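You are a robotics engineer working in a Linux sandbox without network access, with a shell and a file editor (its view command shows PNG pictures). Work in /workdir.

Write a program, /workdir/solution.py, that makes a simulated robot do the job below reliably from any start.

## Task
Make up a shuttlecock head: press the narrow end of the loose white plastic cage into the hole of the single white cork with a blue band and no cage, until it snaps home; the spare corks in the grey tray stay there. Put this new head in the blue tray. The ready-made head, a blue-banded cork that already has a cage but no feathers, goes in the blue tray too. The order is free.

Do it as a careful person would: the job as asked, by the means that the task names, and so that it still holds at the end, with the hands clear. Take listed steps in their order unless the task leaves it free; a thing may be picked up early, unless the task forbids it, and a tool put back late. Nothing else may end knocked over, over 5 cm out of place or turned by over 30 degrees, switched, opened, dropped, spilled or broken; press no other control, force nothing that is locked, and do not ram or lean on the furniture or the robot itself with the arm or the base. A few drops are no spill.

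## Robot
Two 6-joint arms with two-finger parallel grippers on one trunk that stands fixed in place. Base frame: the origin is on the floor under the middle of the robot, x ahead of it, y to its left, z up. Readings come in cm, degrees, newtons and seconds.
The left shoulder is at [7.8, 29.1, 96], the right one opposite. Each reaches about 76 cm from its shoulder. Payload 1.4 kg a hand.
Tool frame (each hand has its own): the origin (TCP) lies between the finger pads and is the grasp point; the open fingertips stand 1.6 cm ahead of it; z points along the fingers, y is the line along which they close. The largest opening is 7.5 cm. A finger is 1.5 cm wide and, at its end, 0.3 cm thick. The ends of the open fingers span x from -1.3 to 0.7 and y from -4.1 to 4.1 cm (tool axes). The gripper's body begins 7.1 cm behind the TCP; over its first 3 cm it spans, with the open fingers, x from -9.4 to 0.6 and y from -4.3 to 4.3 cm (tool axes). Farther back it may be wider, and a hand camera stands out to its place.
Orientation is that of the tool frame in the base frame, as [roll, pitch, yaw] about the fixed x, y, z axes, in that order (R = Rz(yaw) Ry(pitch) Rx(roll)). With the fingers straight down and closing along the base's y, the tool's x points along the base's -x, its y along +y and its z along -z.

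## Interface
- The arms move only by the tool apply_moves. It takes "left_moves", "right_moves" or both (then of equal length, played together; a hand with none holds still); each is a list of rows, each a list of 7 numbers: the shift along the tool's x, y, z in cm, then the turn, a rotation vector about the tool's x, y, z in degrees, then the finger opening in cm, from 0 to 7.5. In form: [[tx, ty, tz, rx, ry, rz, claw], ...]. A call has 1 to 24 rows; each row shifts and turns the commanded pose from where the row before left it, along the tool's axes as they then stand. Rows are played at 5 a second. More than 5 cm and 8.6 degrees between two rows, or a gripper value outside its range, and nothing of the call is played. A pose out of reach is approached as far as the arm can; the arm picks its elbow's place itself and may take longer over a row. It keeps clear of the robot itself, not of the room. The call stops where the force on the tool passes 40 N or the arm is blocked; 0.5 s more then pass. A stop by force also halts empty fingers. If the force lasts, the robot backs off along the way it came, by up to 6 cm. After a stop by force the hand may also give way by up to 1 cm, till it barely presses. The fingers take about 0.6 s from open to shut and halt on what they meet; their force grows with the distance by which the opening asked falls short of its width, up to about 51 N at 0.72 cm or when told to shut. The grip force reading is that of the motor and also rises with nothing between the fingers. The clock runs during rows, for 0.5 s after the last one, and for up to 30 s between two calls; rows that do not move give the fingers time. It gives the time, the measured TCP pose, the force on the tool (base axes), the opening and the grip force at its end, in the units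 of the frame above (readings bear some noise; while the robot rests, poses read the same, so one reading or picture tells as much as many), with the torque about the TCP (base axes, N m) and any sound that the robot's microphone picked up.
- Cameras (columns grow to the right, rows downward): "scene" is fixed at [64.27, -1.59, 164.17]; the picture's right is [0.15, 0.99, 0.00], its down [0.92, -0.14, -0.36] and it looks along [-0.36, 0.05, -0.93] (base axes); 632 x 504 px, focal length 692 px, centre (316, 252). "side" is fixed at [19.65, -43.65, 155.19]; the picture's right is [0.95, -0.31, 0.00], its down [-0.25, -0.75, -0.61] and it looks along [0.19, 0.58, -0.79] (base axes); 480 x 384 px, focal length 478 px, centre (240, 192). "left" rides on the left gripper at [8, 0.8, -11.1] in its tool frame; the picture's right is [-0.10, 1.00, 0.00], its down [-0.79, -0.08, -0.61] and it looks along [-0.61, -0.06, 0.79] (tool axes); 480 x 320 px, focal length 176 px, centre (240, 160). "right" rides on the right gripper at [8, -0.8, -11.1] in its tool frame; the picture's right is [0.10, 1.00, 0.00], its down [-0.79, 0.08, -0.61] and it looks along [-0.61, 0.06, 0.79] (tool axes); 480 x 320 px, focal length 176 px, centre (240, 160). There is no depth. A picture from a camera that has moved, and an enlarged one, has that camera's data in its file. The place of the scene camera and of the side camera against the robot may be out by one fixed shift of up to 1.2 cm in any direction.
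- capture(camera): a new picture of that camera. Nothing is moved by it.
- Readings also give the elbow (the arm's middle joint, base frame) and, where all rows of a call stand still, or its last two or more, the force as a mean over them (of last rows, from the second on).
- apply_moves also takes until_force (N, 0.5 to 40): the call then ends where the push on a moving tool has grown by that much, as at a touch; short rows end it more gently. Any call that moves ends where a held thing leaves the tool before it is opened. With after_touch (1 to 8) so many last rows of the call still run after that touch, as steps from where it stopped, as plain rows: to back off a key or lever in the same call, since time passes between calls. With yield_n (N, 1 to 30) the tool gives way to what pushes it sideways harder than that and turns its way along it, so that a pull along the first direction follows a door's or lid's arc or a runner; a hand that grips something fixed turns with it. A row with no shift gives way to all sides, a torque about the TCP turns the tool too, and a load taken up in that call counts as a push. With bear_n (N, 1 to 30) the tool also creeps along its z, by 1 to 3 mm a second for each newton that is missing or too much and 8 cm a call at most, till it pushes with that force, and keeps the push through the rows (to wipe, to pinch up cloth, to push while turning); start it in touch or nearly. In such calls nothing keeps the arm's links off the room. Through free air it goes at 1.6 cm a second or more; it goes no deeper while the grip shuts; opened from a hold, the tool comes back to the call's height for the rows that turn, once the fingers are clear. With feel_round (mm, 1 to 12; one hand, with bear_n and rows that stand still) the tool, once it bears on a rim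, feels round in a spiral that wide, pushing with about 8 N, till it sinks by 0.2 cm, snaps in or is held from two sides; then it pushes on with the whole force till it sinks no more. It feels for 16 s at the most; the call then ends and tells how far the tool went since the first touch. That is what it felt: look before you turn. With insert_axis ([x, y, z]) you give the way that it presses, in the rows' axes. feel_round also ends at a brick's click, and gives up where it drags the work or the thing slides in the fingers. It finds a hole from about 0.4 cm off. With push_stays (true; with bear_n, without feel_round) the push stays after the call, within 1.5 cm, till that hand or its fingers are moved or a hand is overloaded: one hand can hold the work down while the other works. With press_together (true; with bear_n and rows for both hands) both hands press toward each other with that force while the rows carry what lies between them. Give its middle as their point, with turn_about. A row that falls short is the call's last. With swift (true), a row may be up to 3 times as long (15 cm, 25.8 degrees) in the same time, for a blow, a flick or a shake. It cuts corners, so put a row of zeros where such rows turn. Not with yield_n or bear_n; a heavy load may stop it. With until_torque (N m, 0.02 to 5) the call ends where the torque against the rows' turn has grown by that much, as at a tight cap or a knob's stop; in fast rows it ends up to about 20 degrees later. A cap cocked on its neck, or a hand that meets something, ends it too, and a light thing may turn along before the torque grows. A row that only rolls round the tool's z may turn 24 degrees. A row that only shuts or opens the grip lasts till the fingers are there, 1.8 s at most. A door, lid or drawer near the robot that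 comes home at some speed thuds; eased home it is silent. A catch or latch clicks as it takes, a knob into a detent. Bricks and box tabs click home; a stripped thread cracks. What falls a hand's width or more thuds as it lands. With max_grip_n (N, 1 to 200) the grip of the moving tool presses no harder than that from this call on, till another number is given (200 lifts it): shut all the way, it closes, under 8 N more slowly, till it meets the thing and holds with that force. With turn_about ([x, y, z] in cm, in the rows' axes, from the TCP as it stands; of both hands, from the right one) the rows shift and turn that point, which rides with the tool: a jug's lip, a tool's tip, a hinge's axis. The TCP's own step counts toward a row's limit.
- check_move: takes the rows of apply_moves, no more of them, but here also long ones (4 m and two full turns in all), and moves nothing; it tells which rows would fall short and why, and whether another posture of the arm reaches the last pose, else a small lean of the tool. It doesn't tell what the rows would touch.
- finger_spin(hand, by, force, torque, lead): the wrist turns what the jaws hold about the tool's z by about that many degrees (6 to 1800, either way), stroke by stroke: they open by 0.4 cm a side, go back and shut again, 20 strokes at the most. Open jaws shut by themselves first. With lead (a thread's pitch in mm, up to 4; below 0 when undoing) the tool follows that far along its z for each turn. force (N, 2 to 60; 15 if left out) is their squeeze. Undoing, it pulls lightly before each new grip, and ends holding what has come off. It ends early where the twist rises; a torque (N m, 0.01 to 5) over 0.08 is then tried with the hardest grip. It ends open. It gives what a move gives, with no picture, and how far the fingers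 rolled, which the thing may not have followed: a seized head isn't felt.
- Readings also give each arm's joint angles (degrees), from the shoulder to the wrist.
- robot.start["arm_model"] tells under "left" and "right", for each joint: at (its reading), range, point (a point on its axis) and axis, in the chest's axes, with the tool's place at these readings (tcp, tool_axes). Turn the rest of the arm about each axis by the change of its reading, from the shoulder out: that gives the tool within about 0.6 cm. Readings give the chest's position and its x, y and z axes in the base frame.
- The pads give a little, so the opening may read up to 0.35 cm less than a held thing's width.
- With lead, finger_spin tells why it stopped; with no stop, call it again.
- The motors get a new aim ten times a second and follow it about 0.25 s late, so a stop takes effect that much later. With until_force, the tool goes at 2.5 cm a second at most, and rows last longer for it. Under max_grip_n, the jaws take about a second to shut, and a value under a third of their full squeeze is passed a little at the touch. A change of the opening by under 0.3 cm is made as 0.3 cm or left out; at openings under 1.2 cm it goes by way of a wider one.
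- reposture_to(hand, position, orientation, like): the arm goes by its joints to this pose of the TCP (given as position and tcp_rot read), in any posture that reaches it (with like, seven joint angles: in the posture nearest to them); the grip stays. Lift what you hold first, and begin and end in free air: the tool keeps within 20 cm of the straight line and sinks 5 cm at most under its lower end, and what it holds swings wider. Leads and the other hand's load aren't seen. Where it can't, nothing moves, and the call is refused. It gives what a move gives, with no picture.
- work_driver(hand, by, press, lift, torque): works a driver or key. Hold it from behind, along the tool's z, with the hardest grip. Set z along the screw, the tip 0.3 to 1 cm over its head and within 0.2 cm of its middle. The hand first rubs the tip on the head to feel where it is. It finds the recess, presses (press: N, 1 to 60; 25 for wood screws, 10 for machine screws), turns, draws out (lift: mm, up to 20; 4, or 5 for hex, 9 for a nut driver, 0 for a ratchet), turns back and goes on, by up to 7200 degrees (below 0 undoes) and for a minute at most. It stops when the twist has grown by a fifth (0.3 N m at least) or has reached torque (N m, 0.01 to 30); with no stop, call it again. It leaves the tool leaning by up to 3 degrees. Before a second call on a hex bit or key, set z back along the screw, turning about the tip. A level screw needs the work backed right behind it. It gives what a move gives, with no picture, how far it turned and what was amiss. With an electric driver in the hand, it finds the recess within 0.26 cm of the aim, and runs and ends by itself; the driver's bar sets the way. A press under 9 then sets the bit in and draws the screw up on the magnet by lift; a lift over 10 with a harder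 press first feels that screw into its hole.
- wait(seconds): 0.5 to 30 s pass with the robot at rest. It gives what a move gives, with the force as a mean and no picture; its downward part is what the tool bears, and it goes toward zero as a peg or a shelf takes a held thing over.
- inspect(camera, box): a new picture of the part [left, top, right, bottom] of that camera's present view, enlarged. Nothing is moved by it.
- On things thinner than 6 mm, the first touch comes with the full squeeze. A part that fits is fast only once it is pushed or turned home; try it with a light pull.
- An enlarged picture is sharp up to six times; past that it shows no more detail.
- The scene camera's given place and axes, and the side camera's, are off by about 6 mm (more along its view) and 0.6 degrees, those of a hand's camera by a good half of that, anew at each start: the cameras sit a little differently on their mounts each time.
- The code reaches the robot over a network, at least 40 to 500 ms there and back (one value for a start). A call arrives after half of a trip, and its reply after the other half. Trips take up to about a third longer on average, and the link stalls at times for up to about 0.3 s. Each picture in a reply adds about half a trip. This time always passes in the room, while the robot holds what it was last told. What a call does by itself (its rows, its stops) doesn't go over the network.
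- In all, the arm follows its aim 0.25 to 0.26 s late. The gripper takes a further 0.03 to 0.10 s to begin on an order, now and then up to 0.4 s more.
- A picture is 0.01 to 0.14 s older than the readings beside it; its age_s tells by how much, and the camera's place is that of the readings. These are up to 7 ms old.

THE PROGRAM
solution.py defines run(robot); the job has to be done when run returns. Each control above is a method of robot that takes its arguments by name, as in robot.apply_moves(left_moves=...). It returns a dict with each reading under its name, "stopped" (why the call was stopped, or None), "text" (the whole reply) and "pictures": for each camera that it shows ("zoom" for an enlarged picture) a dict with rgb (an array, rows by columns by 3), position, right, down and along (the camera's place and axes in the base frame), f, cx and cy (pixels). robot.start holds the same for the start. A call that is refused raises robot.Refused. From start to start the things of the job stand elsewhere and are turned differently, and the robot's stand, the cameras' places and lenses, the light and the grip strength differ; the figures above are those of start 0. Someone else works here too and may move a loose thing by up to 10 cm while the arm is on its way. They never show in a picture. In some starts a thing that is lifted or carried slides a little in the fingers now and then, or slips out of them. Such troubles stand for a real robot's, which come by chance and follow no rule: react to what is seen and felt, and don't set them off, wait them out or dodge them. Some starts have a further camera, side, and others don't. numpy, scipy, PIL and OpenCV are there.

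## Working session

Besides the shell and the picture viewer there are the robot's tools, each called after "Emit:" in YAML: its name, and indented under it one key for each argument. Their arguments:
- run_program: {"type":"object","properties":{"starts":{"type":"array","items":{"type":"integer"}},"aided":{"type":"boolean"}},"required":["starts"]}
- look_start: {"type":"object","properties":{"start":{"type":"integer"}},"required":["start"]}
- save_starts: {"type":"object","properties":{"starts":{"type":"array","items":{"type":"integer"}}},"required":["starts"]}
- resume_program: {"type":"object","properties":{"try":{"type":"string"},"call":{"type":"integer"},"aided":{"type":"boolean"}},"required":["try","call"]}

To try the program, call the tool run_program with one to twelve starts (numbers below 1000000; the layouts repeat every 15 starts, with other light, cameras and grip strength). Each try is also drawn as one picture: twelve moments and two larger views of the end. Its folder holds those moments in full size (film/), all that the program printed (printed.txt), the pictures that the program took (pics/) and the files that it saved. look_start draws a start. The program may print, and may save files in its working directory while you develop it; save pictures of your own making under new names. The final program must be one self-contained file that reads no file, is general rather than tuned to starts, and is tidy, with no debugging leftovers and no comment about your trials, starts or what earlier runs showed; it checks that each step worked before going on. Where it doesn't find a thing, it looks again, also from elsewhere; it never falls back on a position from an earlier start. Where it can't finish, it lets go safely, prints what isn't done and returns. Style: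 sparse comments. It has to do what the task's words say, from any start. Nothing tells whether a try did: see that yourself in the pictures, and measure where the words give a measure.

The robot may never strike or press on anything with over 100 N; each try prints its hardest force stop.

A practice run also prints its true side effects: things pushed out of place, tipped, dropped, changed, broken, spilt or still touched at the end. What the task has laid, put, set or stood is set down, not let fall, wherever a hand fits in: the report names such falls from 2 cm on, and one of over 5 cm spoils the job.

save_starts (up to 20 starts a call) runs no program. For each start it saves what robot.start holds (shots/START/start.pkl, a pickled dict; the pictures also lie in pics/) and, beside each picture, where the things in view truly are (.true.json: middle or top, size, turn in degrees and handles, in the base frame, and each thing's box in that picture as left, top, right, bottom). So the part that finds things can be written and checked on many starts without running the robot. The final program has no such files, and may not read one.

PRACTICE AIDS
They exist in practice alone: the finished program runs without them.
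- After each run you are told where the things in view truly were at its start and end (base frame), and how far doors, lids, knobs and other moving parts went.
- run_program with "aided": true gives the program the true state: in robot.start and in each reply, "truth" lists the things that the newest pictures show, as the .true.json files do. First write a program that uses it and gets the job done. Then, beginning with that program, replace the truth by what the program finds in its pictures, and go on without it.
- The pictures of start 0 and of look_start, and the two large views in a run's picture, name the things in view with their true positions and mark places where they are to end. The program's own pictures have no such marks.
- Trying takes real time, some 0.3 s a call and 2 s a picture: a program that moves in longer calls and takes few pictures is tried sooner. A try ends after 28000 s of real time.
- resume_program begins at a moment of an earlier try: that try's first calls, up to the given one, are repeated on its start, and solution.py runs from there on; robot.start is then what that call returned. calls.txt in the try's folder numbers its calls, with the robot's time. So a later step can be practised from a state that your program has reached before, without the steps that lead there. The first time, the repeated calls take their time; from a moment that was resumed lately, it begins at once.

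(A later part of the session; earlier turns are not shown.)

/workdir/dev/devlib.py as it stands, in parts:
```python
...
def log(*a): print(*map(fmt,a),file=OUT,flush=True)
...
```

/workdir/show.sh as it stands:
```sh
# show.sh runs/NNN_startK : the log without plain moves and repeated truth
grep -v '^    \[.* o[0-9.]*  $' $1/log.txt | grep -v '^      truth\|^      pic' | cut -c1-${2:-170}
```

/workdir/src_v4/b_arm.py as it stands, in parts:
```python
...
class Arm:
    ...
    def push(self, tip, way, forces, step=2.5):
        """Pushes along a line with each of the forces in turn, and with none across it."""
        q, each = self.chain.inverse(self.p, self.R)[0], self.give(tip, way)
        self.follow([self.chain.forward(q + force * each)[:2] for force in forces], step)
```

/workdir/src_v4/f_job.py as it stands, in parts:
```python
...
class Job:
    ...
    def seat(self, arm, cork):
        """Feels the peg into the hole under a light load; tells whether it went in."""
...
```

```bash
cd /workdir && cat > seats.py <<'EOF'
import glob,sys
for f in sorted(sum((glob.glob(f'runs/{g}/log.txt') for g in sys.argv[1:]),[])):
    out=[];line=[];seat=[];push=[]
    for l in open(f):
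        if l.startswith('  line'): line.append(l)
        elif l.startswith('  seat'): seat.append(l)
        elif l.startswith('  pushed'): push.append(l.split()[1])
        elif l.startswith('  lift off'):
            gaps=[float(x.split()[2]) for x in line]
            out.append(f"[n{len(line)} g{gaps[-1]:.2f} m{line[-1].split()[-2]} s{len(seat)} d{seat[-1].split()[2]} F{push[-1] if push else '-'} {l.split()[-1][0]}]" if line else '[?]');line=[];seat=[];push=[]
    print(f[5:-8],int(f.split('start')[1].split('/')[0])%15,*out)
EOF
python3 seats.py '02[5-8]_*'; bash show.sh runs/028_start74567 130 | grep '  line\|  seat\|lift off\|held <cage\|in line' | head -42
```

```text
025_start2007 12 [n12 g0.34 m0.89 s8 d0.34 F20 T]
025_start2013 3
025_start2016 6 [n7 g0.46 m0.92 s8 d0.39 F23 T]
025_start2021 11
026_start2007 12 [n9 g0.44 m0.89 s13 d0.27 F17 T]
026_start2013 3 [n9 g0.34 m0.90 s19 d-0.13 F- F] [n11 g0.38 m0.89 s18 d0.29 F23 T]
026_start2021 11 [n7 g0.50 m0.91 s9 d0.42 F23 T]
026_start2023 13
027_start2023 13 [n10 g0.43 m0.91 s19 d-0.07 F- F] [n8 g0.49 m0.91 s12 d0.45 F20 T]
027_start2027 2 [n9 g0.32 m0.85 s9 d0.37 F14 F] [n10 g0.44 m0.87 s9 d0.41 F20 T]
027_start2033 8 [n13 g0.33 m0.86 s11 d0.29 F23 T]
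027_start2044 4 [n8 g0.59 m0.92 s8 d0.40 F20 T]
027_start2054 14 [n13 g0.25 m0.89 s19 d0.27 F- F] [n9 g0.47 m0.89 s11 d0.29 F17 T]
028_start13 13 [n9 g0.22 m0.78 s9 d0.53 F23 T]
028_start30017 2 [n10 g0.33 m0.85 s19 d-0.15 F- F] [n12 g0.43 m0.86 s19 d0.23 F- F] [n10 g0.31 m0.86 s16 d0.36 F14 F] [n8 g0.56 m0.88 s12 d0.40 F23 T]
028_start41234 14 [n8 g0.60 m0.90 s19 d0.21 F- F] [n10 g0.38 m0.89 s7 d0.42 F23 T]
028_start52345 10 [n6 g0.56 m0.93 s12 d0.33 F17 T]
028_start63456 6 [n10 g0.32 m0.91 s19 d0.43 F20 T]
028_start74567 2 [n12 g0.38 m0.86 s19 d0.11 F- F] [n11 g0.45 m0.86 s19 d-0.21 F- F] [n9 g0.40 m0.86 s19 d0.25 F- F] [n9 g0.55 m0.86 s19 d0.21 F- F] [n10 g0.43 m0.85 s18 d0.27 F20 T]
  held <cage [ 0.22 -0.06  1.72] t167 y173 m0.99> grip at [-0.15 -0.01  0.12] 1 spin 7.75 o 3.82
  held <cage [ 0.23 -0.05  1.72] t167 y173 m0.91> grip at [-0.15 -0.01  0.12] 1 spin 8.12 o 3.82
  line gap 1.55 aside [ 0.06 -0.08 -0.  ] twist [-0.42 -0.97 -0.01] m 0.91 0.96
  line gap 1.05 aside [ 0.03 -0.08  0.  ] twist [-0.13  0.09 -0.  ] m 0.88 0.95
  line gap 1.02 aside [-0.01  0.1   0.  ] twist [ 0.13 -0.03  0.  ] m 0.89 0.95
  line gap 1.03 aside [-0.04  0.07 -0.  ] twist [0.07 0.21 0.  ] m 0.89 0.95
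  line gap 0.99 aside [-0.2   0.22 -0.  ] twist [0.32 0.43 0.01] m 0.91 0.96
  line gap 1.01 aside [-0.1   0.13 -0.  ] twist [0.12 0.2  0.  ] m 0.90 0.96
  line gap 0.89 aside [-0.08  0.1  -0.  ] twist [0.01 0.19 0.  ] m 0.89 0.95
  line gap 0.47 aside [ 0.05 -0.11  0.  ] twist [-0.28  0.01 -0.  ] m 0.87 0.91
  line gap 0.49 aside [ 0.05 -0.12  0.  ] twist [-0.38  0.03 -0.01] m 0.86 0.91
  line gap 0.40 aside [ 0.09 -0.16  0.  ] twist [-0.52  0.02 -0.01] m 0.86 0.90
  line gap 0.48 aside [ 0.07 -0.12  0.  ] twist [-0.13  0.11 -0.  ] m 0.87 0.91
  line gap 0.38 aside [-0.02 -0.03 -0.  ] twist [-0.22  0.2  -0.  ] m 0.86 0.92
  seat depth -0.38 force 0.9 aside [0.02 0.03 0.  ]
  seat depth -0.35 force 1.6 aside [ 0.03 -0.05  0.  ]
  seat depth -0.31 force 2.2 aside [ 0.13 -0.13  0.  ]
  seat depth -0.29 force 2.8 aside [ 0.11 -0.17  0.  ]
  seat depth -0.28 force 3.5 aside [ 0.12 -0.17  0.  ]
  seat depth -0.27 force 3.5 aside [ 0.13 -0.18  0.  ]
  seat depth -0.28 force 3.6 aside [ 0.15 -0.16  0.  ]
  seat depth -0.32 force 3.8 aside [ 0.04 -0.04  0.  ]
  seat depth -0.32 force 3.8 aside [ 0.03 -0.03  0.  ]
  seat depth -0.32 force 3.8 aside [ 0.03 -0.03  0.  ]
  seat depth -0.27 force 3.6 aside [-0.02 -0.02 -0.  ]
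  seat depth -0.29 force 3.6 aside [ 0.04 -0.    0.  ]
  seat depth -0.30 force 3.7 aside [-0.04  0.07 -0.  ]
  seat depth -0.29 force 3.7 aside [-0.12  0.03 -0.  ]
  seat depth -0.25 force 3.5 aside [-0.07  0.1  -0.  ]
  seat depth -0.28 force 3.7 aside [-0.15  0.14 -0.  ]
  seat depth 0.09 force 2.2 aside [-0.23  0.26 -0.  ]
  seat depth 0.12 force 2.9 aside [-0.27  0.21 -0.  ]
  seat depth 0.11 force 3.6 aside [ 0.05 -0.03  0.  ]
  lift off <head [ 0.48 -0.1   2.3 ] t169 y169 m-0.16> False
  line gap 2.33 aside [0.11 0.14 0.  ] twist [-0.55  0.2  -0.  ] m 0.92 0.99
  line gap 2.26 aside [-0.16  0.2  -0.  ] twist [0.5  0.43 0.  ] m 0.92 0.99
  line gap 2.06 aside [-0.1   0.02 -0.  ] twist [0.51 0.16 0.  ] m 0.92 0.99
  line gap 2.03 aside [-0.24  0.14 -0.  ] twist [0.58 0.43 0.  ] m 0.93 0.99
  line gap 1.70 aside [-0.13  0.02 -0.  ] twist [0.45 0.17 0.  ] m 0.92 0.98
  line gap 1.12 aside [-0.05 -0.16 -0.  ] twist [-0.07  0.11 -0.  ] m 0.89 0.95
  line gap 0.94 aside [-0.07 -0.09 -0.  ] twist [0.14 0.   0.  ] m 0.88 0.95
  line gap 0.46 aside [ 0.12 -0.14  0.  ] twist [ 0.09 -0.26  0.  ] m 0.85 0.90
```

```bash
cd /workdir && ls && wc -l src/*.py dev/*.py && cat build.sh && cat src/f_job.py
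```

```text
brief.sh
build.sh
dev
ends.py
fake.py
mont.py
names.py
pics
pics.py
runs
seats.py
sh.sh
shots
show.sh
solution.py
src
src_v1
src_v2
src_v3
src_v4
start0
t1.py
t10.py
t11.py
t12.py
t13.py
t14.py
t15.py
t16.py
t2.py
t20.py
t21.py
t22.py
t23.py
t24.py
t3.py
t4.py
t5.py
t6.py
t7.py
t8.py
t9.py
tr.py
v
    71 src/a_base.py
   191 src/b_arm.py
   117 src/c_shapes.py
   347 src/d_vision.py
   125 src/e_plan.py
   584 src/f_job.py
    26 dev/devlib.py
    25 dev/drops.py
    23 dev/e1.py
    66 dev/e10.py
    25 dev/e11.py
    23 dev/e12.py
    24 dev/e2.py
    34 dev/e3.py
    46 dev/e4.py
    16 dev/e5.py
    53 dev/e6.py
    64 dev/e7.py
    27 dev/e8.py
    70 dev/e9.py
    32 dev/fit0.py
    37 dev/kin.py
    46 dev/lib0.py
    12 dev/util.py
    63 dev/vis0.py
   102 dev/vis1.py
  2249 total
cd /workdir
cat src/a_base.py src/c_shapes.py src/d_vision.py src/b_arm.py src/e_plan.py src/f_job.py dev/devlib.py $1 > solution.py; python3 names.py solution.py
# ---------------------------------------------------------------- the job

SURE, LIKELY = 0.9, 0.83  # how well a thing has to match its picture
FINE, WIDE = ((50, 0.3), (100, 0.0)), ((20, 1.2), (32, 0.6), (50, 0.3), (100, 0.0))
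PRESS_LEAN = 14  # puts the wrist in line with the cage
PRESS_FORCES = (10, 14, 17, 20, 23, 26, 29, 32, 35, 38)


class Table:
    """What is known of the things on the table."""

    def __init__(self, arms, kinds=tuple(RESTING)):
        self.arms, self.kinds, self.things, self.doubtful, self.spots = arms, kinds, [], [], []
        self.tray, self.contents, self.room = None, np.zeros((0, 3)), np.zeros((Plan.n, Plan.n))

    def found(self, kind):
        return sorted((thing for thing in self.things if thing.kind == kind), key=lambda thing: -thing.match)

    def forget(self, thing):
        self.things = [other for other in self.things if other is not thing]
        self.spots = [spot for spot in self.spots if norm(flat(thing.middle - spot)) > HALF[thing.kind]]

    def in_range(self, point):
        return point[0] > 20 and min(arm.distance(point) for arm in self.arms) < 69

    def in_tray(self, point):
        return bool(self.tray) and (np.abs((point - self.tray.p) @ self.tray.R[:, :2]) < TRAY[:2] / 2 + 0.5).all()

    def posts(self, without=None):
        known = self.things + ([self.tray] if self.tray else [])
        strange = [spot for spot in self.spots if all(norm(flat(thing.middle - spot)) > HALF[thing.kind] for thing in known)]
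        posts = [post for thing in known if thing is not without for post in posts_of(thing)]
        return np.reshape(posts + [(x, y, 1.6, 2.6) for x, y, _ in strange], (-1, 4))

    def free_spots(self, cost):
        """The best places on the open table, with their cost."""
        posts, spots = self.posts(), []
        for v, u in zip(*np.nonzero(self.room[::6, ::6] > 2.5)):
            spot = np.r_[Plan.corner + 6 * Plan.cell * np.array([u, v]), TABLE]
            gap = min([self.room[6 * v, 6 * u]] + [norm(spot[:2] - post[:2]) - post[2] for post in posts])
            if gap > 2.5 and self.in_range(spot):
                spots.append((spot, cost(spot) + max(0, 6.5 - gap)))
        return sorted(spots, key=lambda pair: pair[1])[:25]

    def scan(self, camera):
        """Adds what one camera shows."""
        picture = camera.whole()
        plan = Plan(picture, TABLE + 1.5)
        if not self.tray:
            trays = [fit(picture, tray, ((40, 2), (70, 1))) for tray in find_trays(picture) if self.in_range(tray.p)]
            best = max(trays, key=lambda tray: tray.match, default=None)
            if best and best.match > LIKELY:
                self.tray = levelled(onto_table(picture, best), TABLE)
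                self.contents = tray_contents(picture, self.tray)
        loads = [arm.load for arm in self.arms if arm.held]
        spots = [spot for spot in plan.spots() if self.in_range(spot) and not self.in_tray(spot)
                 and all(norm(flat(load.middle - spot)) > 5 for load in loads)][:24]
        if not camera.arm:
            self.spots = self.spots or spots
            self.room = np.maximum(self.room, plan.room())
        for spot in spots:
            if any(norm(flat(thing.middle - spot)) < (6 if camera.arm else 3.3) for thing in self.things):
                continue
            guess = search(picture, resting_poses(self.kinds, spot), 2.0)
            if fit(picture, guess, ((40, 0.5),)).match > 0.55:
                self.consider(identify(camera.close_up(guess.middle, 6.5), self.kinds, guess.middle))

    def scan_beside(self, camera):
        """Looks for parts that lie so near a known one that they do not stand out."""
        for other in list(self.things):
            kinds = [kind for kind in self.kinds if not self.found(kind)]
            if kinds:
                self.consider(identify(camera.close_up(other.middle, 9.5), kinds, other.middle, 5.0, other))

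    def consider(self, thing):
        log('  candidate', thing) #DEV
        if thing.match > LIKELY and thing.unrest < 15 and self.is_new(thing):
            (self.things if thing.match > SURE else self.doubtful).append(thing)

    def is_new(self, thing):
        known = self.things + [arm.load for arm in self.arms if arm.held]
        return not self.in_tray(thing.middle) and all(norm(thing.middle - other.middle) > 2.4 for other in known)

    def admit_doubtful(self):
        for thing in sorted(self.doubtful, key=lambda thing: -thing.match):
            if self.is_new(thing):
                self.things.append(thing)


class Job:
    def __init__(self, robot):
        self.arms = [Arm(robot, side) for side in ("left", "right")]
        self.fixed = [Camera(robot, name) for name in sorted(robot.start["pictures"]) if name not in ("left", "right")]
        self.table, self.vertical, self.troubles = Table(self.arms), UP, (Setback, robot.Refused)
        self.regrasps, self.begun, self.pressed_fully, self.head_area = 0, False, False, None

    @property
    def snapped(self):
        return any(arm.heard_snap for arm in self.arms)

    @property
    def pressed_home(self):
        return self.snapped or self.pressed_fully

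    def nearest_arms(self, *things):
        middle = np.mean([thing.p for thing in things], 0)
        return sorted(self.arms, key=lambda arm: arm.distance(middle))

    def heads_in_tray(self):
        """Told by the white area in the tray; that of the first head is the measure for the second."""
        area = len(self.table.contents) * Plan.cell ** 2
        if area < 5:
            return 0
        self.head_area = self.head_area or min(area, 17)
        return 2 if area > 1.35 * self.head_area else 1

    # -- looking

    def park(self, arm):
        """Takes a hand out of the cameras' view; a loaded one stays low."""
        outward = np.sign(arm.chain.shoulder[1])
        goal = arm.chain.shoulder + 27 * heading(25 * outward) + UP * (TABLE + 22)
        if arm.held:
            aside = arm.chain.shoulder + 36 * heading(-8 * outward)
            self.carry(arm, *self.placing(arm, False, lambda spot: 0.3 * norm(flat(spot) - aside)), 3.5)
        elif norm(goal - arm.aim) > 1:
            if arm.aim[2] < TABLE + 10:
                arm.nudge(way_out(arm.R) * (TABLE + 10 - arm.aim[2]), step=2.0)
            arm.travel(goal, hand_pose(-40 * outward), TABLE + 8, claw=7.5)
        if not arm.aim_known:
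            arm.restate_aim()

    def accounted_for(self):
        kinds = [thing.kind for thing in self.table.things + [arm.held for arm in self.arms if arm.held]]
        pairs = not self.snapped and "cork" in kinds and "cage" in kinds
        return bool(self.table.tray) and kinds.count("head") + self.heads_in_tray() + pairs >= 2

    def survey(self):
        """Looks over the table, from more and more places until everything is accounted for."""
        for arm in self.arms:
            self.park(arm)
        self.table = Table(self.arms, ["head"]) if self.snapped else Table(self.arms)
        free = [arm for arm in self.arms if not arm.held]
        for scan, camera in product((self.table.scan, self.table.scan_beside), self.fixed + [arm.camera for arm in free]):
            log('  scan', camera.name) #DEV
            scan(camera)
            if self.accounted_for():
                return
        for arm in free if len(free) == 2 else []:
            outward = np.sign(arm.chain.shoulder[1])
            for yaw, reach, lean in ((-55, 36, 0), (-25, 46, 15), (10, 38, 0)):
                goal = arm.chain.shoulder + reach * heading(yaw * outward) + UP * (TABLE + 15)
                arm.travel(goal, hand_pose(yaw * outward, lean), TABLE + 10)
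                self.table.scan(arm.camera)
                if self.accounted_for():
                    return
            self.park(arm)
        self.table.admit_doubtful()

    def closer_look(self, arm, thing):
        """Finds a thing again with the hand's camera."""
        seen = follow_up(arm.camera.close_up(thing.middle, 8.5), thing.moved(UP * (arm.level - thing.bottom())), 4.5, arm.load)
        seen = follow_up(arm.camera.close_up(seen.middle, HALF[seen.kind] + 1.2), seen, 1.0, arm.load)
        log('  closer', seen) #DEV
        if seen.match < LIKELY or angle(seen.axis, thing.axis) > 18 or abs(seen.bottom() - TABLE) > 3.5:
            raise Setback(f"the {thing.kind} is not where it was")
        return seen

    def track(self, arm, thing):
        seen = follow_up(arm.camera.close_up(thing.middle, HALF[thing.kind] + 2.0), thing, 2.0)
        log('  track', seen, 'shift', seen.middle - thing.middle) #DEV
        if seen.match < 0.72 or norm(seen.middle - thing.middle) > 2.5 or angle(seen.axis, thing.axis) > 15:
            raise Setback(f"the {thing.kind} has moved")
        return seen

    def check_held(self, arm):
        """Measures how the load sits in the hand."""
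        if arm.opening < 1.0:
            raise Setback(f"the {arm.held.kind} has slipped out")
        picture = arm.camera.close_up(arm.load.middle, HALF[arm.held.kind] + 1.6)
        tries = [fit(picture, arm.load, FINE)]
        for shift, pivot in product(((0, 0, 0), (0, 0, 1.2), (1.2, 0, 0), (-1.2, 0, 0)), (0, 30, -30)):
            if tries[-1].match > 0.86:
                break
            tries.append(fit(picture, arm.held.moved(shift, (0, pivot, 0)).carried(arm.p, arm.R), WIDE))
        seen = max(tries, key=lambda thing: thing.match).seen_from(arm.p, arm.R)
        log('  held', seen, 'grip at', seen.at(GRIP[seen.kind][0]), len(tries), 'spin', bearing(seen.R[:, 0]) % 22.5, 'o', arm.opening) #DEV
        if seen.match > 0.6 and norm(seen.middle - arm.held.middle) < 3 and abs(seen.middle[1]) < 1.2:
            arm.held = seen
            return True
        return False

    # -- handling

    def pick(self, arm, thing, leans, cost=lambda R: 0):
        """Takes a thing up, unless this arm has no grasp for it; tells whether it did."""
        posts, seen = self.table.posts(thing), thing
        for _ in range(3):
            grasp = best_grasp(arm, seen, posts, leans, cost)
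            if not grasp:
                return False
            self.park(self.arms[arm is self.arms[0]])
            p, R = grasp.pose(seen)
            arm.travel(p + 7.5 * way_out(R), R, TABLE + 8, claw=7.5)
            arm.camera.whole()
            seen = self.closer_look(arm, seen)
            shift = flat(seen.middle - thing.middle)
            if norm(shift) > 6:
                raise Setback(f"the {thing.kind} has moved")
            posts = self.table.posts(thing) + np.r_[shift, 0]
            p, R = grasp.pose(seen)
            if arm.chain.margin(p, R) > 3:
                break
        else:
            return False
        arm.nudge(p + 3.5 * way_out(R) - arm.p, turn_of(R @ arm.R.T), claw=grasp.width + SPARE)
        for back in (1.2, 0.0):
            seen = self.track(arm, seen)
            p, R = grasp.pose(seen)
            arm.settle(p + (back + 1.8) * way_out(R), R, near=0.5, tries=2 if back else 0)
            arm.nudge(p + back * way_out(R) - arm.p, turn_of(R @ arm.R.T), step=0.7)
        arm.settle(p, R, near=0.2, tries=3)
        arm.grip(SQUEEZE[thing.kind])
        if not -0.7 < arm.opening - grasp.width < 0.35:
            raise Setback(f"the fingers missed the {thing.kind}")
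        arm.held, arm.level = seen.seen_from(arm.p, arm.R), seen.bottom()
        log('  picked; level', arm.level, 'mount', arm.camera.offsets[-1:]) #DEV
        self.vertical = seen.axis if seen.upright else UP
        self.table.forget(thing)
        arm.nudge(2.6 * UP)
        self.check_held(arm)
        return True

    def carry(self, arm, p, R, above):
        """Brings the load to a height above the pose in which it would rest."""
        level = arm.level + carry_height(arm.p, p, self.table.posts()) + 0.6
        rise = level - arm.held.carried(arm.aim, arm.aim_R).bottom()
        if rise > 0.2:
            arm.nudge(UP * rise)
        arm.travel(p + UP * max(above, level - arm.held.carried(p, R).bottom()), R, level)

    def lower(self, arm, p, R):
        """Lowers the load to a pose, and on until something bears it."""
        arm.settle(p + UP * max(1.5, arm.p[2] - p[2]), R, near=0.4, tries=2)
        arm.nudge(p + 1.5 * UP - arm.p, turn_of(R @ arm.R.T), step=0.8)
        touched = arm.feel_down(arm.held.middle, -UP, arm.p[2] - p[2] + 1.8)
        log('  touched', touched, 'above nominal', arm.p[2] - p[2]) #DEV
        if not touched:
            raise Setback(f"nothing bears the {arm.held.kind}")

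    def release(self, arm, where):
        width, arm.held = arm.opening, None
        for more in (0.5, LEEWAY[where]):
            arm.play([], claw=round(min(7.5, width + more), 2), hold=2)
        arm.nudge(6 * way_out(arm.R), step=1.0)

    def ease_off(self, arm):
        """Takes the push off a load that has come to rest."""
        arm.creep(arm.held.middle, 0.6 * UP)

    def poise(self, arm):
        """Rights a standing load that the touch may have turned, and holds it a hair above the table."""
        table = arm.load.bottom() + 0.1
        arm.nudge(arm.p + 1.5 * UP - arm.aim, step=0.7)
        self.check_held(arm)
        R = swing(arm.load.axis, self.vertical) @ arm.R
        arm.settle(arm.p + UP * (table + 1.0 - arm.held.carried(arm.p, R).bottom()), R, near=0.3)
        for _ in range(12):
            height = arm.load.bottom() - table
            if height < 0.25:
                break
            arm.creep(arm.held.middle, -UP * min(0.25, height - 0.05))

    def placing(self, arm, standing, cost):
        """A pose that rests the load on the open table, standing if that is wanted and the hand can do it."""
        spots = [(flat(spot) + UP * arm.level, c) for spot, c in self.table.free_spots(cost)]
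        posts, plan = self.table.posts(), None
        if spots and standing:
            inward = flat(arm.chain.shoulder - spots[0][0])  # a part that lies this way round can be stood up next time
            plan = best_placing(arm, spots, posts, standing) or best_placing(arm, spots, posts, facing=inward)
        elif spots:
            plan = best_placing(arm, spots, posts)
        if not plan:
            raise Setback("there is no free place on the table")
        return plan[:2]

    def stand_on_table(self, arm, standing, cost):
        for _ in range(3):
            p, R = self.placing(arm, standing, cost)
            before = arm.held
            self.carry(arm, p, R, 2.0)
            self.check_held(arm)
            if angle(before.axis, arm.held.axis) < 8:
                break
        if arm.held.carried(p, R).upright:
            R = swing(R @ arm.held.axis, self.vertical) @ R
        self.lower(arm, p + UP * (arm.level - arm.held.carried(p, R).bottom()), R)

    def set_down(self, arm, home):
        """Puts the load where the home arm can work on it: a head lying, a part standing."""
        def cost(spot):
            reach = home.distance(spot)
            return 0.6 * (max(0, reach - 45) if arm.held.kind == "head" else max(0, reach - 40, 34 - reach)) + 0.08 * norm(spot - arm.p)

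        self.stand_on_table(arm, arm.held.kind != "head", cost)
        if arm.held.kind != "head" and arm.load.tilt < 35:
            self.poise(arm)
        else:
            self.ease_off(arm)
        self.release(arm, "table")

    # -- the tray

    def tray_placing(self, arm, tray):
        contents = self.table.contents[::max(1, len(self.table.contents) // 30)]
        posts = [(*(tray.p + tray.R @ cell)[:2], 0.6, 3.0) for cell in contents]
        away = np.sign((tray.p - arm.chain.shoulder) @ tray.R[:, 0])
        spots = [(tray.p + tray.R @ [u, v, 0.3], 0.0 if posts else 0.7 * max(0, 2.4 - abs(u)) - 0.05 * u * away)
                 for u in np.arange(-4, 4.1, 0.8) for v in np.arange(-2, 2.1, 1.0)]
        return best_placing(arm, spots, posts, tray=tray)

    def look_at_tray(self, arm, tray):
        """Finds the tray with the hand's camera, if need be from farther on, where the fingers hide less of it."""
        for onward in (0, 5):
            if onward:
                arm.nudge(UP - onward * unit(flat(arm.R[:, 0])))
            seen = fit(arm.camera.whole(), tray, ((30, 3), (60, 1.5)), arm.load)
            log('  tray by hand', seen, 'shift', seen.p - tray.p) #DEV
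            if seen.match > SURE or onward and seen.match > LIKELY:
                return seen
        raise Setback("the tray is not where it was")

    def deliver(self, arm):
        """Lays the held head in the tray, or on the table for the arm that is nearer to it."""
        nearer = self.nearest_arms(self.table.tray)[0]
        tray = self.table.tray.moved(UP * (arm.level - TABLE))
        plan = self.tray_placing(arm, tray)
        log('  tray plan', plan and (plan[0], turn_of(plan[1] @ FINGERS_DOWN), plan[2])) #DEV
        if not plan or plan[2] < 1.0 and nearer is not arm:
            return self.set_down(arm, nearer)
        p, R, _ = plan
        self.carry(arm, p, R, TRAY[2] + 1.0)
        for _ in range(3):
            seen = self.look_at_tray(arm, tray)
            shift, tray = levelled(seen, seen.p[2]).p - tray.p, levelled(seen, seen.p[2])
            p = p + shift
            if arm.chain.margin(p, R) < 3:
                plan = self.tray_placing(arm, tray)
                if not plan:
                    return self.set_down(arm, nearer)
                p, R, _ = plan
            elif norm(shift) < 1.0 and norm(flat(p - arm.p)) < 2.5:
                break
            arm.travel(p + UP * (TRAY[2] + 1.0), R, tray.p[2] + TRAY[2] + 1.3)
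        self.lower(arm, p, R)
        self.ease_off(arm)
        self.release(arm, "tray")

    def fetch(self, head):
        nearest = self.nearest_arms(head)[0]
        for arm in self.nearest_arms(self.table.tray):
            for steepest in (15, 40) if arm is nearest else (15,):
                if self.pick(arm, head, range(-steepest, steepest + 1, 5), lambda R: angle(R[:, 2], -UP) / 20):
                    return
        raise Setback("the head is out of reach")

    # -- the new head

    def press_pose(self, arm, cork):
        """A clear pose of the hand over the cork, near enough for the arm to be steady."""
        for aside in (0, -20, 20, -40, 40) if cork.upright and 27 < arm.distance(cork.p) < 44.5 else ():
            R = hand_pose(bearing(cork.p - arm.chain.shoulder) + aside, PRESS_LEAN)
            p = flat(cork.p) + UP * (TABLE + CORK + RING) - R @ [PAD, 0, 0.2]
            if arm.chain.margin(p, R) > 10 and clearance(hand_points(4.0) @ R.T + p - UP * TABLE, self.table.posts(cork)) > 0.5:
                return R
        return None

    def well_held(self, arm):
        x, _, z = arm.held.at(RING)
        lean = np.degrees(np.arctan2(-arm.held.axis[0], -arm.held.axis[2]))
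        slack = 1 + 0.3 * self.regrasps
        return abs(x - PAD) < 0.55 * slack and abs(z) < 0.7 * slack and abs(arm.held.axis[1]) < 0.08 * slack and abs(lean - 12) < 10 * slack

    def line_up(self, arm, cork):
        """Brings the peg to just above the hole, watching both in the same picture; gives the cork's pose."""
        up = cork.axis
        for step in range(16):
            picture = arm.camera.close_up((arm.load.at(1.0) + cork.p) / 2, 3.6 + norm(arm.load.p - cork.p) / 3)
            cage = fit(picture, arm.load, FINE)
            if cage.match < 0.7 or angle(cage.axis, arm.load.axis) > 4:
                raise Setback("the cage has moved in the hand")
            arm.held = cage.seen_from(arm.p, arm.R)
            cork = fit(picture, cork, FINE, cage)
            if cork.match < 0.7 or angle(cork.axis, up) > 8:
                raise Setback("the cork has moved")
            tip = cage.at(-PEG)
            gap = (tip - cork.p) @ up
            if gap > 1.2:
                up = unit(up + cork.axis)
            aside, twist = cork.p + up * gap - tip, turn_of(swing(cage.axis, up))
            log('  line', f'gap {gap:.2f}', 'aside', aside, 'twist', twist, f'm {cage.match:.2f} {cork.match:.2f}') #DEV
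            if gap < 0.6 and norm(aside) < 0.07 + 0.005 * step:
                return Thing("cork", cork.p, swing(cork.axis, up) @ cork.R)
            drop = np.clip(gap - 0.48, -0.5, 0.5 if gap > 1.3 else 0.25)
            if gap > 1.2 or norm(twist) > 3:
                arm.nudge(aside - up * drop - np.cross(np.radians(twist), tip - arm.p), twist)
            else:
                arm.creep(arm.held.at(-PEG), 0.8 * aside - up * drop)
        raise Setback("the peg does not come over the hole")

    def seat(self, arm, cork):
        """Feels the peg into the hole under a light load; tells whether it went in."""
        tip, way, stuck = arm.held.at(-PEG), -cork.axis, 0
        for _ in range(19):
            gone = arm.load.at(-PEG) - cork.p
            depth, force = gone @ way, arm.pushing(tip, way)
            aside = gone - way * depth
            log('  seat', f'depth {depth:.2f} force {force:.1f} aside', aside) #DEV
            if self.snapped or depth > 0.27 and force > 3.0 and norm(aside) < 0.35:
                return True
            if norm(aside) > 0.8 or depth > 1.0:
                break
            stuck += force > 2.6
            probe = 0.12 * heading(130 * stuck) * (stuck > 2)
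            shift = 0.8 * (probe - aside) + way * (0.2 if force < 3.3 else -0.1 if force > 4.5 else 0)
            arm.creep(tip, shift - 0.07 * unit(flat(arm.p) - arm.chain.shoulder) * (2 < force < 3.3))
        return False

    def in_line(self, arm):
        """Whether the cork sits square under the held cage, and that stands upright."""
        picture = arm.camera.close_up(arm.load.at(0.3), 4.0)
        cage = fit(picture, arm.load.taken_for("cage"), FINE)
        cork = fit(picture, cage.taken_for("cork").moved(-0.12 * cage.axis), FINE, cage)
        log('  in line', cage.seen_from(arm.p, arm.R), 'cork', cork.seen_from(cage.p, cage.R), 'tilt', angle(cage.axis, self.vertical)) #DEV
        if cage.match > 0.7:
            arm.held = cage.seen_from(arm.p, arm.R).taken_for(arm.held.kind)
        square = angle(cork.axis, cage.axis) < 6 and norm(cork.p - cage.p) < 0.35
        return min(cage.match, cork.match) > 0.6 and square and angle(cage.axis, self.vertical) < 9

    def press(self, arm):
        """Short pushes along the cage, each harder than the last, until it snaps."""
        self.pressed_fully = False
        for force in PRESS_FORCES:
            if self.snapped or not self.in_line(arm):
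                break
            arm.push(arm.held.at(-CORK), -arm.load.axis, (force, force, 4))
            log('  pushed', force, 'snap', self.snapped) #DEV
        else:
            self.pressed_fully = True

    def lift_off(self, arm):
        """Raises the cage, and sees whether the cork comes along."""
        arm.follow([(arm.p, arm.R)], step=0.7)
        arm.nudge(arm.p + 2.6 * self.vertical - arm.aim, step=0.6)
        head = fit(arm.camera.close_up(arm.load.at(0.5), 5.0), arm.load.taken_for("head"), FINE)
        joined = head.match > 0.45 and norm(head.p - arm.load.p) < 0.8
        log('  lift off', head.seen_from(arm.p, arm.R), joined) #DEV
        arm.held = arm.held.taken_for("head" if joined or self.snapped else "cage")
        return arm.held.kind == "head"

    def assemble(self, arm, cork, R):
        """Presses the held cage into the cork."""
        self.begun = True
        R = swing(R @ arm.held.axis, self.vertical) @ R
        beyond = flat(cork.p - 2.0 * R[:, 0])  # from there the cage does not hide the cork
        self.carry(arm, beyond + UP * (arm.level + CORK) - R @ arm.held.at(-PEG), R, 3.5)
        self.check_held(arm)
        if not self.well_held(arm):
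            raise Setback("the cage has slid in the fingers")
        seen = cork
        for _ in range(4):
            seen = self.closer_look(arm, seen)
            if not seen.upright or norm(flat(seen.p - cork.p)) > 5:
                raise Setback("the cork has moved")
            self.vertical = seen.axis
            R = swing(arm.load.axis, seen.axis) @ arm.R
            arm.nudge(seen.at(2.2) - R @ arm.held.at(-PEG) - arm.p, turn_of(R @ arm.R.T), step=0.8)
            if self.seat(arm, self.line_up(arm, seen)):
                self.press(arm)
            if self.lift_off(arm):
                return self.table.forget(cork)
        raise Setback("the cage does not go into the cork")

    def bring(self, thing, home):
        """Stands a part that lies or stands badly where the home arm can work on it."""
        def leaning(R):
            return max(angle(R[:, 2], -UP), angle(R[:, 2], -thing.axis) * (thing.tilt < 120)) / 10

        for arm in self.nearest_arms(thing):
            if self.pick(arm, thing, range(-40, 45, 5), leaning):
                return self.set_down(arm, home)
        raise Setback(f"the {thing.kind} is out of reach")

    def make_head(self, cork, cage):
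        home = self.nearest_arms(cork, cage)[0]
        if self.press_pose(home, cork) is None:
            self.bring(cork, home)
        elif not (cage.upright and self.pick(home, cage, [PRESS_LEAN])):
            self.bring(cage, home)

    # -- the whole

    def go_on_with(self, arm):
        """Takes a held thing to where it belongs."""
        cork = first(self.table.found("cork"))
        if arm.held.kind == "cage" and cork:
            R = self.press_pose(arm, cork)
            if R is not None and self.well_held(arm):
                self.assemble(arm, cork, R)
            else:
                self.regrasps += R is not None
        if arm.held.kind == "head" and self.begun and not self.pressed_home and self.heads_in_tray():
            self.stand_on_table(arm, True, lambda spot: 0.6 * abs(arm.distance(spot) - 37) + 0.08 * norm(spot - arm.p))
            self.press(arm)
            self.lift_off(arm)
            if not self.pressed_home:
                raise Setback("the cage does not snap home")
        if arm.held.kind == "head" and self.table.tray:
            self.deliver(arm)
        else:
            self.set_down(arm, self.nearest_arms(arm.load, *self.table.things)[0])

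    def step(self):
        """Looks, and does the next thing; tells whether the job is done."""
        self.survey()
        log('SURVEY', *self.table.things, self.table.tray, 'area', len(self.table.contents) / 16) #DEV
        head, cork, cage = (first(self.table.found(kind)) for kind in ("head", "cork", "cage"))
        if not any(arm.held for arm in self.arms):
            if not self.table.tray:
                raise Setback("the blue tray was not found")
            if head:
                self.fetch(head)
            elif self.pressed_home and self.heads_in_tray() == 2:
                return True
            elif cork and cage and not self.snapped:
                self.make_head(cork, cage)
            else:
                raise Setback("a part was not found")
        for arm in self.arms:
            if arm.held:
                self.go_on_with(arm)
        return False

    def recover(self):
        """Eases off whatever a hand was doing."""
        for arm in self.arms:
            if arm.opening < 1.0:
                arm.held = None
            if not arm.held and arm.claw == 0:
                arm.play([], claw=round(min(7.5, max(arm.opening + SPARE, 4.0)), 2), hold=3)
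            if arm.held:
                arm.follow([(arm.p, arm.R)])
                arm.nudge(UP * max(0, arm.level + 4 - arm.load.bottom()), step=0.7)
                self.check_held(arm)

    def give_up(self):
        """Sets down what is still held, clears the hands and tells what is left undone."""
        for arm in self.arms:
            for action in (self.recover, lambda: arm.held and self.set_down(arm, arm), lambda: arm.held and self.release(arm, "table"), lambda: self.park(arm)):
                with suppress(*self.troubles):
                    action()
        if not self.pressed_home:
            print("Not done: the cage is not pressed home into the cork.")
        print(f"Not done: {self.heads_in_tray()} of the 2 heads were last seen in the blue tray.")


def run(robot):
    job, upset = Job(robot), False
    for _ in range(25):
        try:
            if upset:
                job.recover()
            upset = False
            if job.step():
                print("Both heads lie in the blue tray.")
                finish(job) #DEV
                return
        except job.troubles as trouble:
            print(f"Looking again, as {trouble}.")
            log("SETBACK", trouble) #DEV
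            upset = True
            if repeated(trouble): break #DEV
    job.give_up()
    finish(job) #DEV
```

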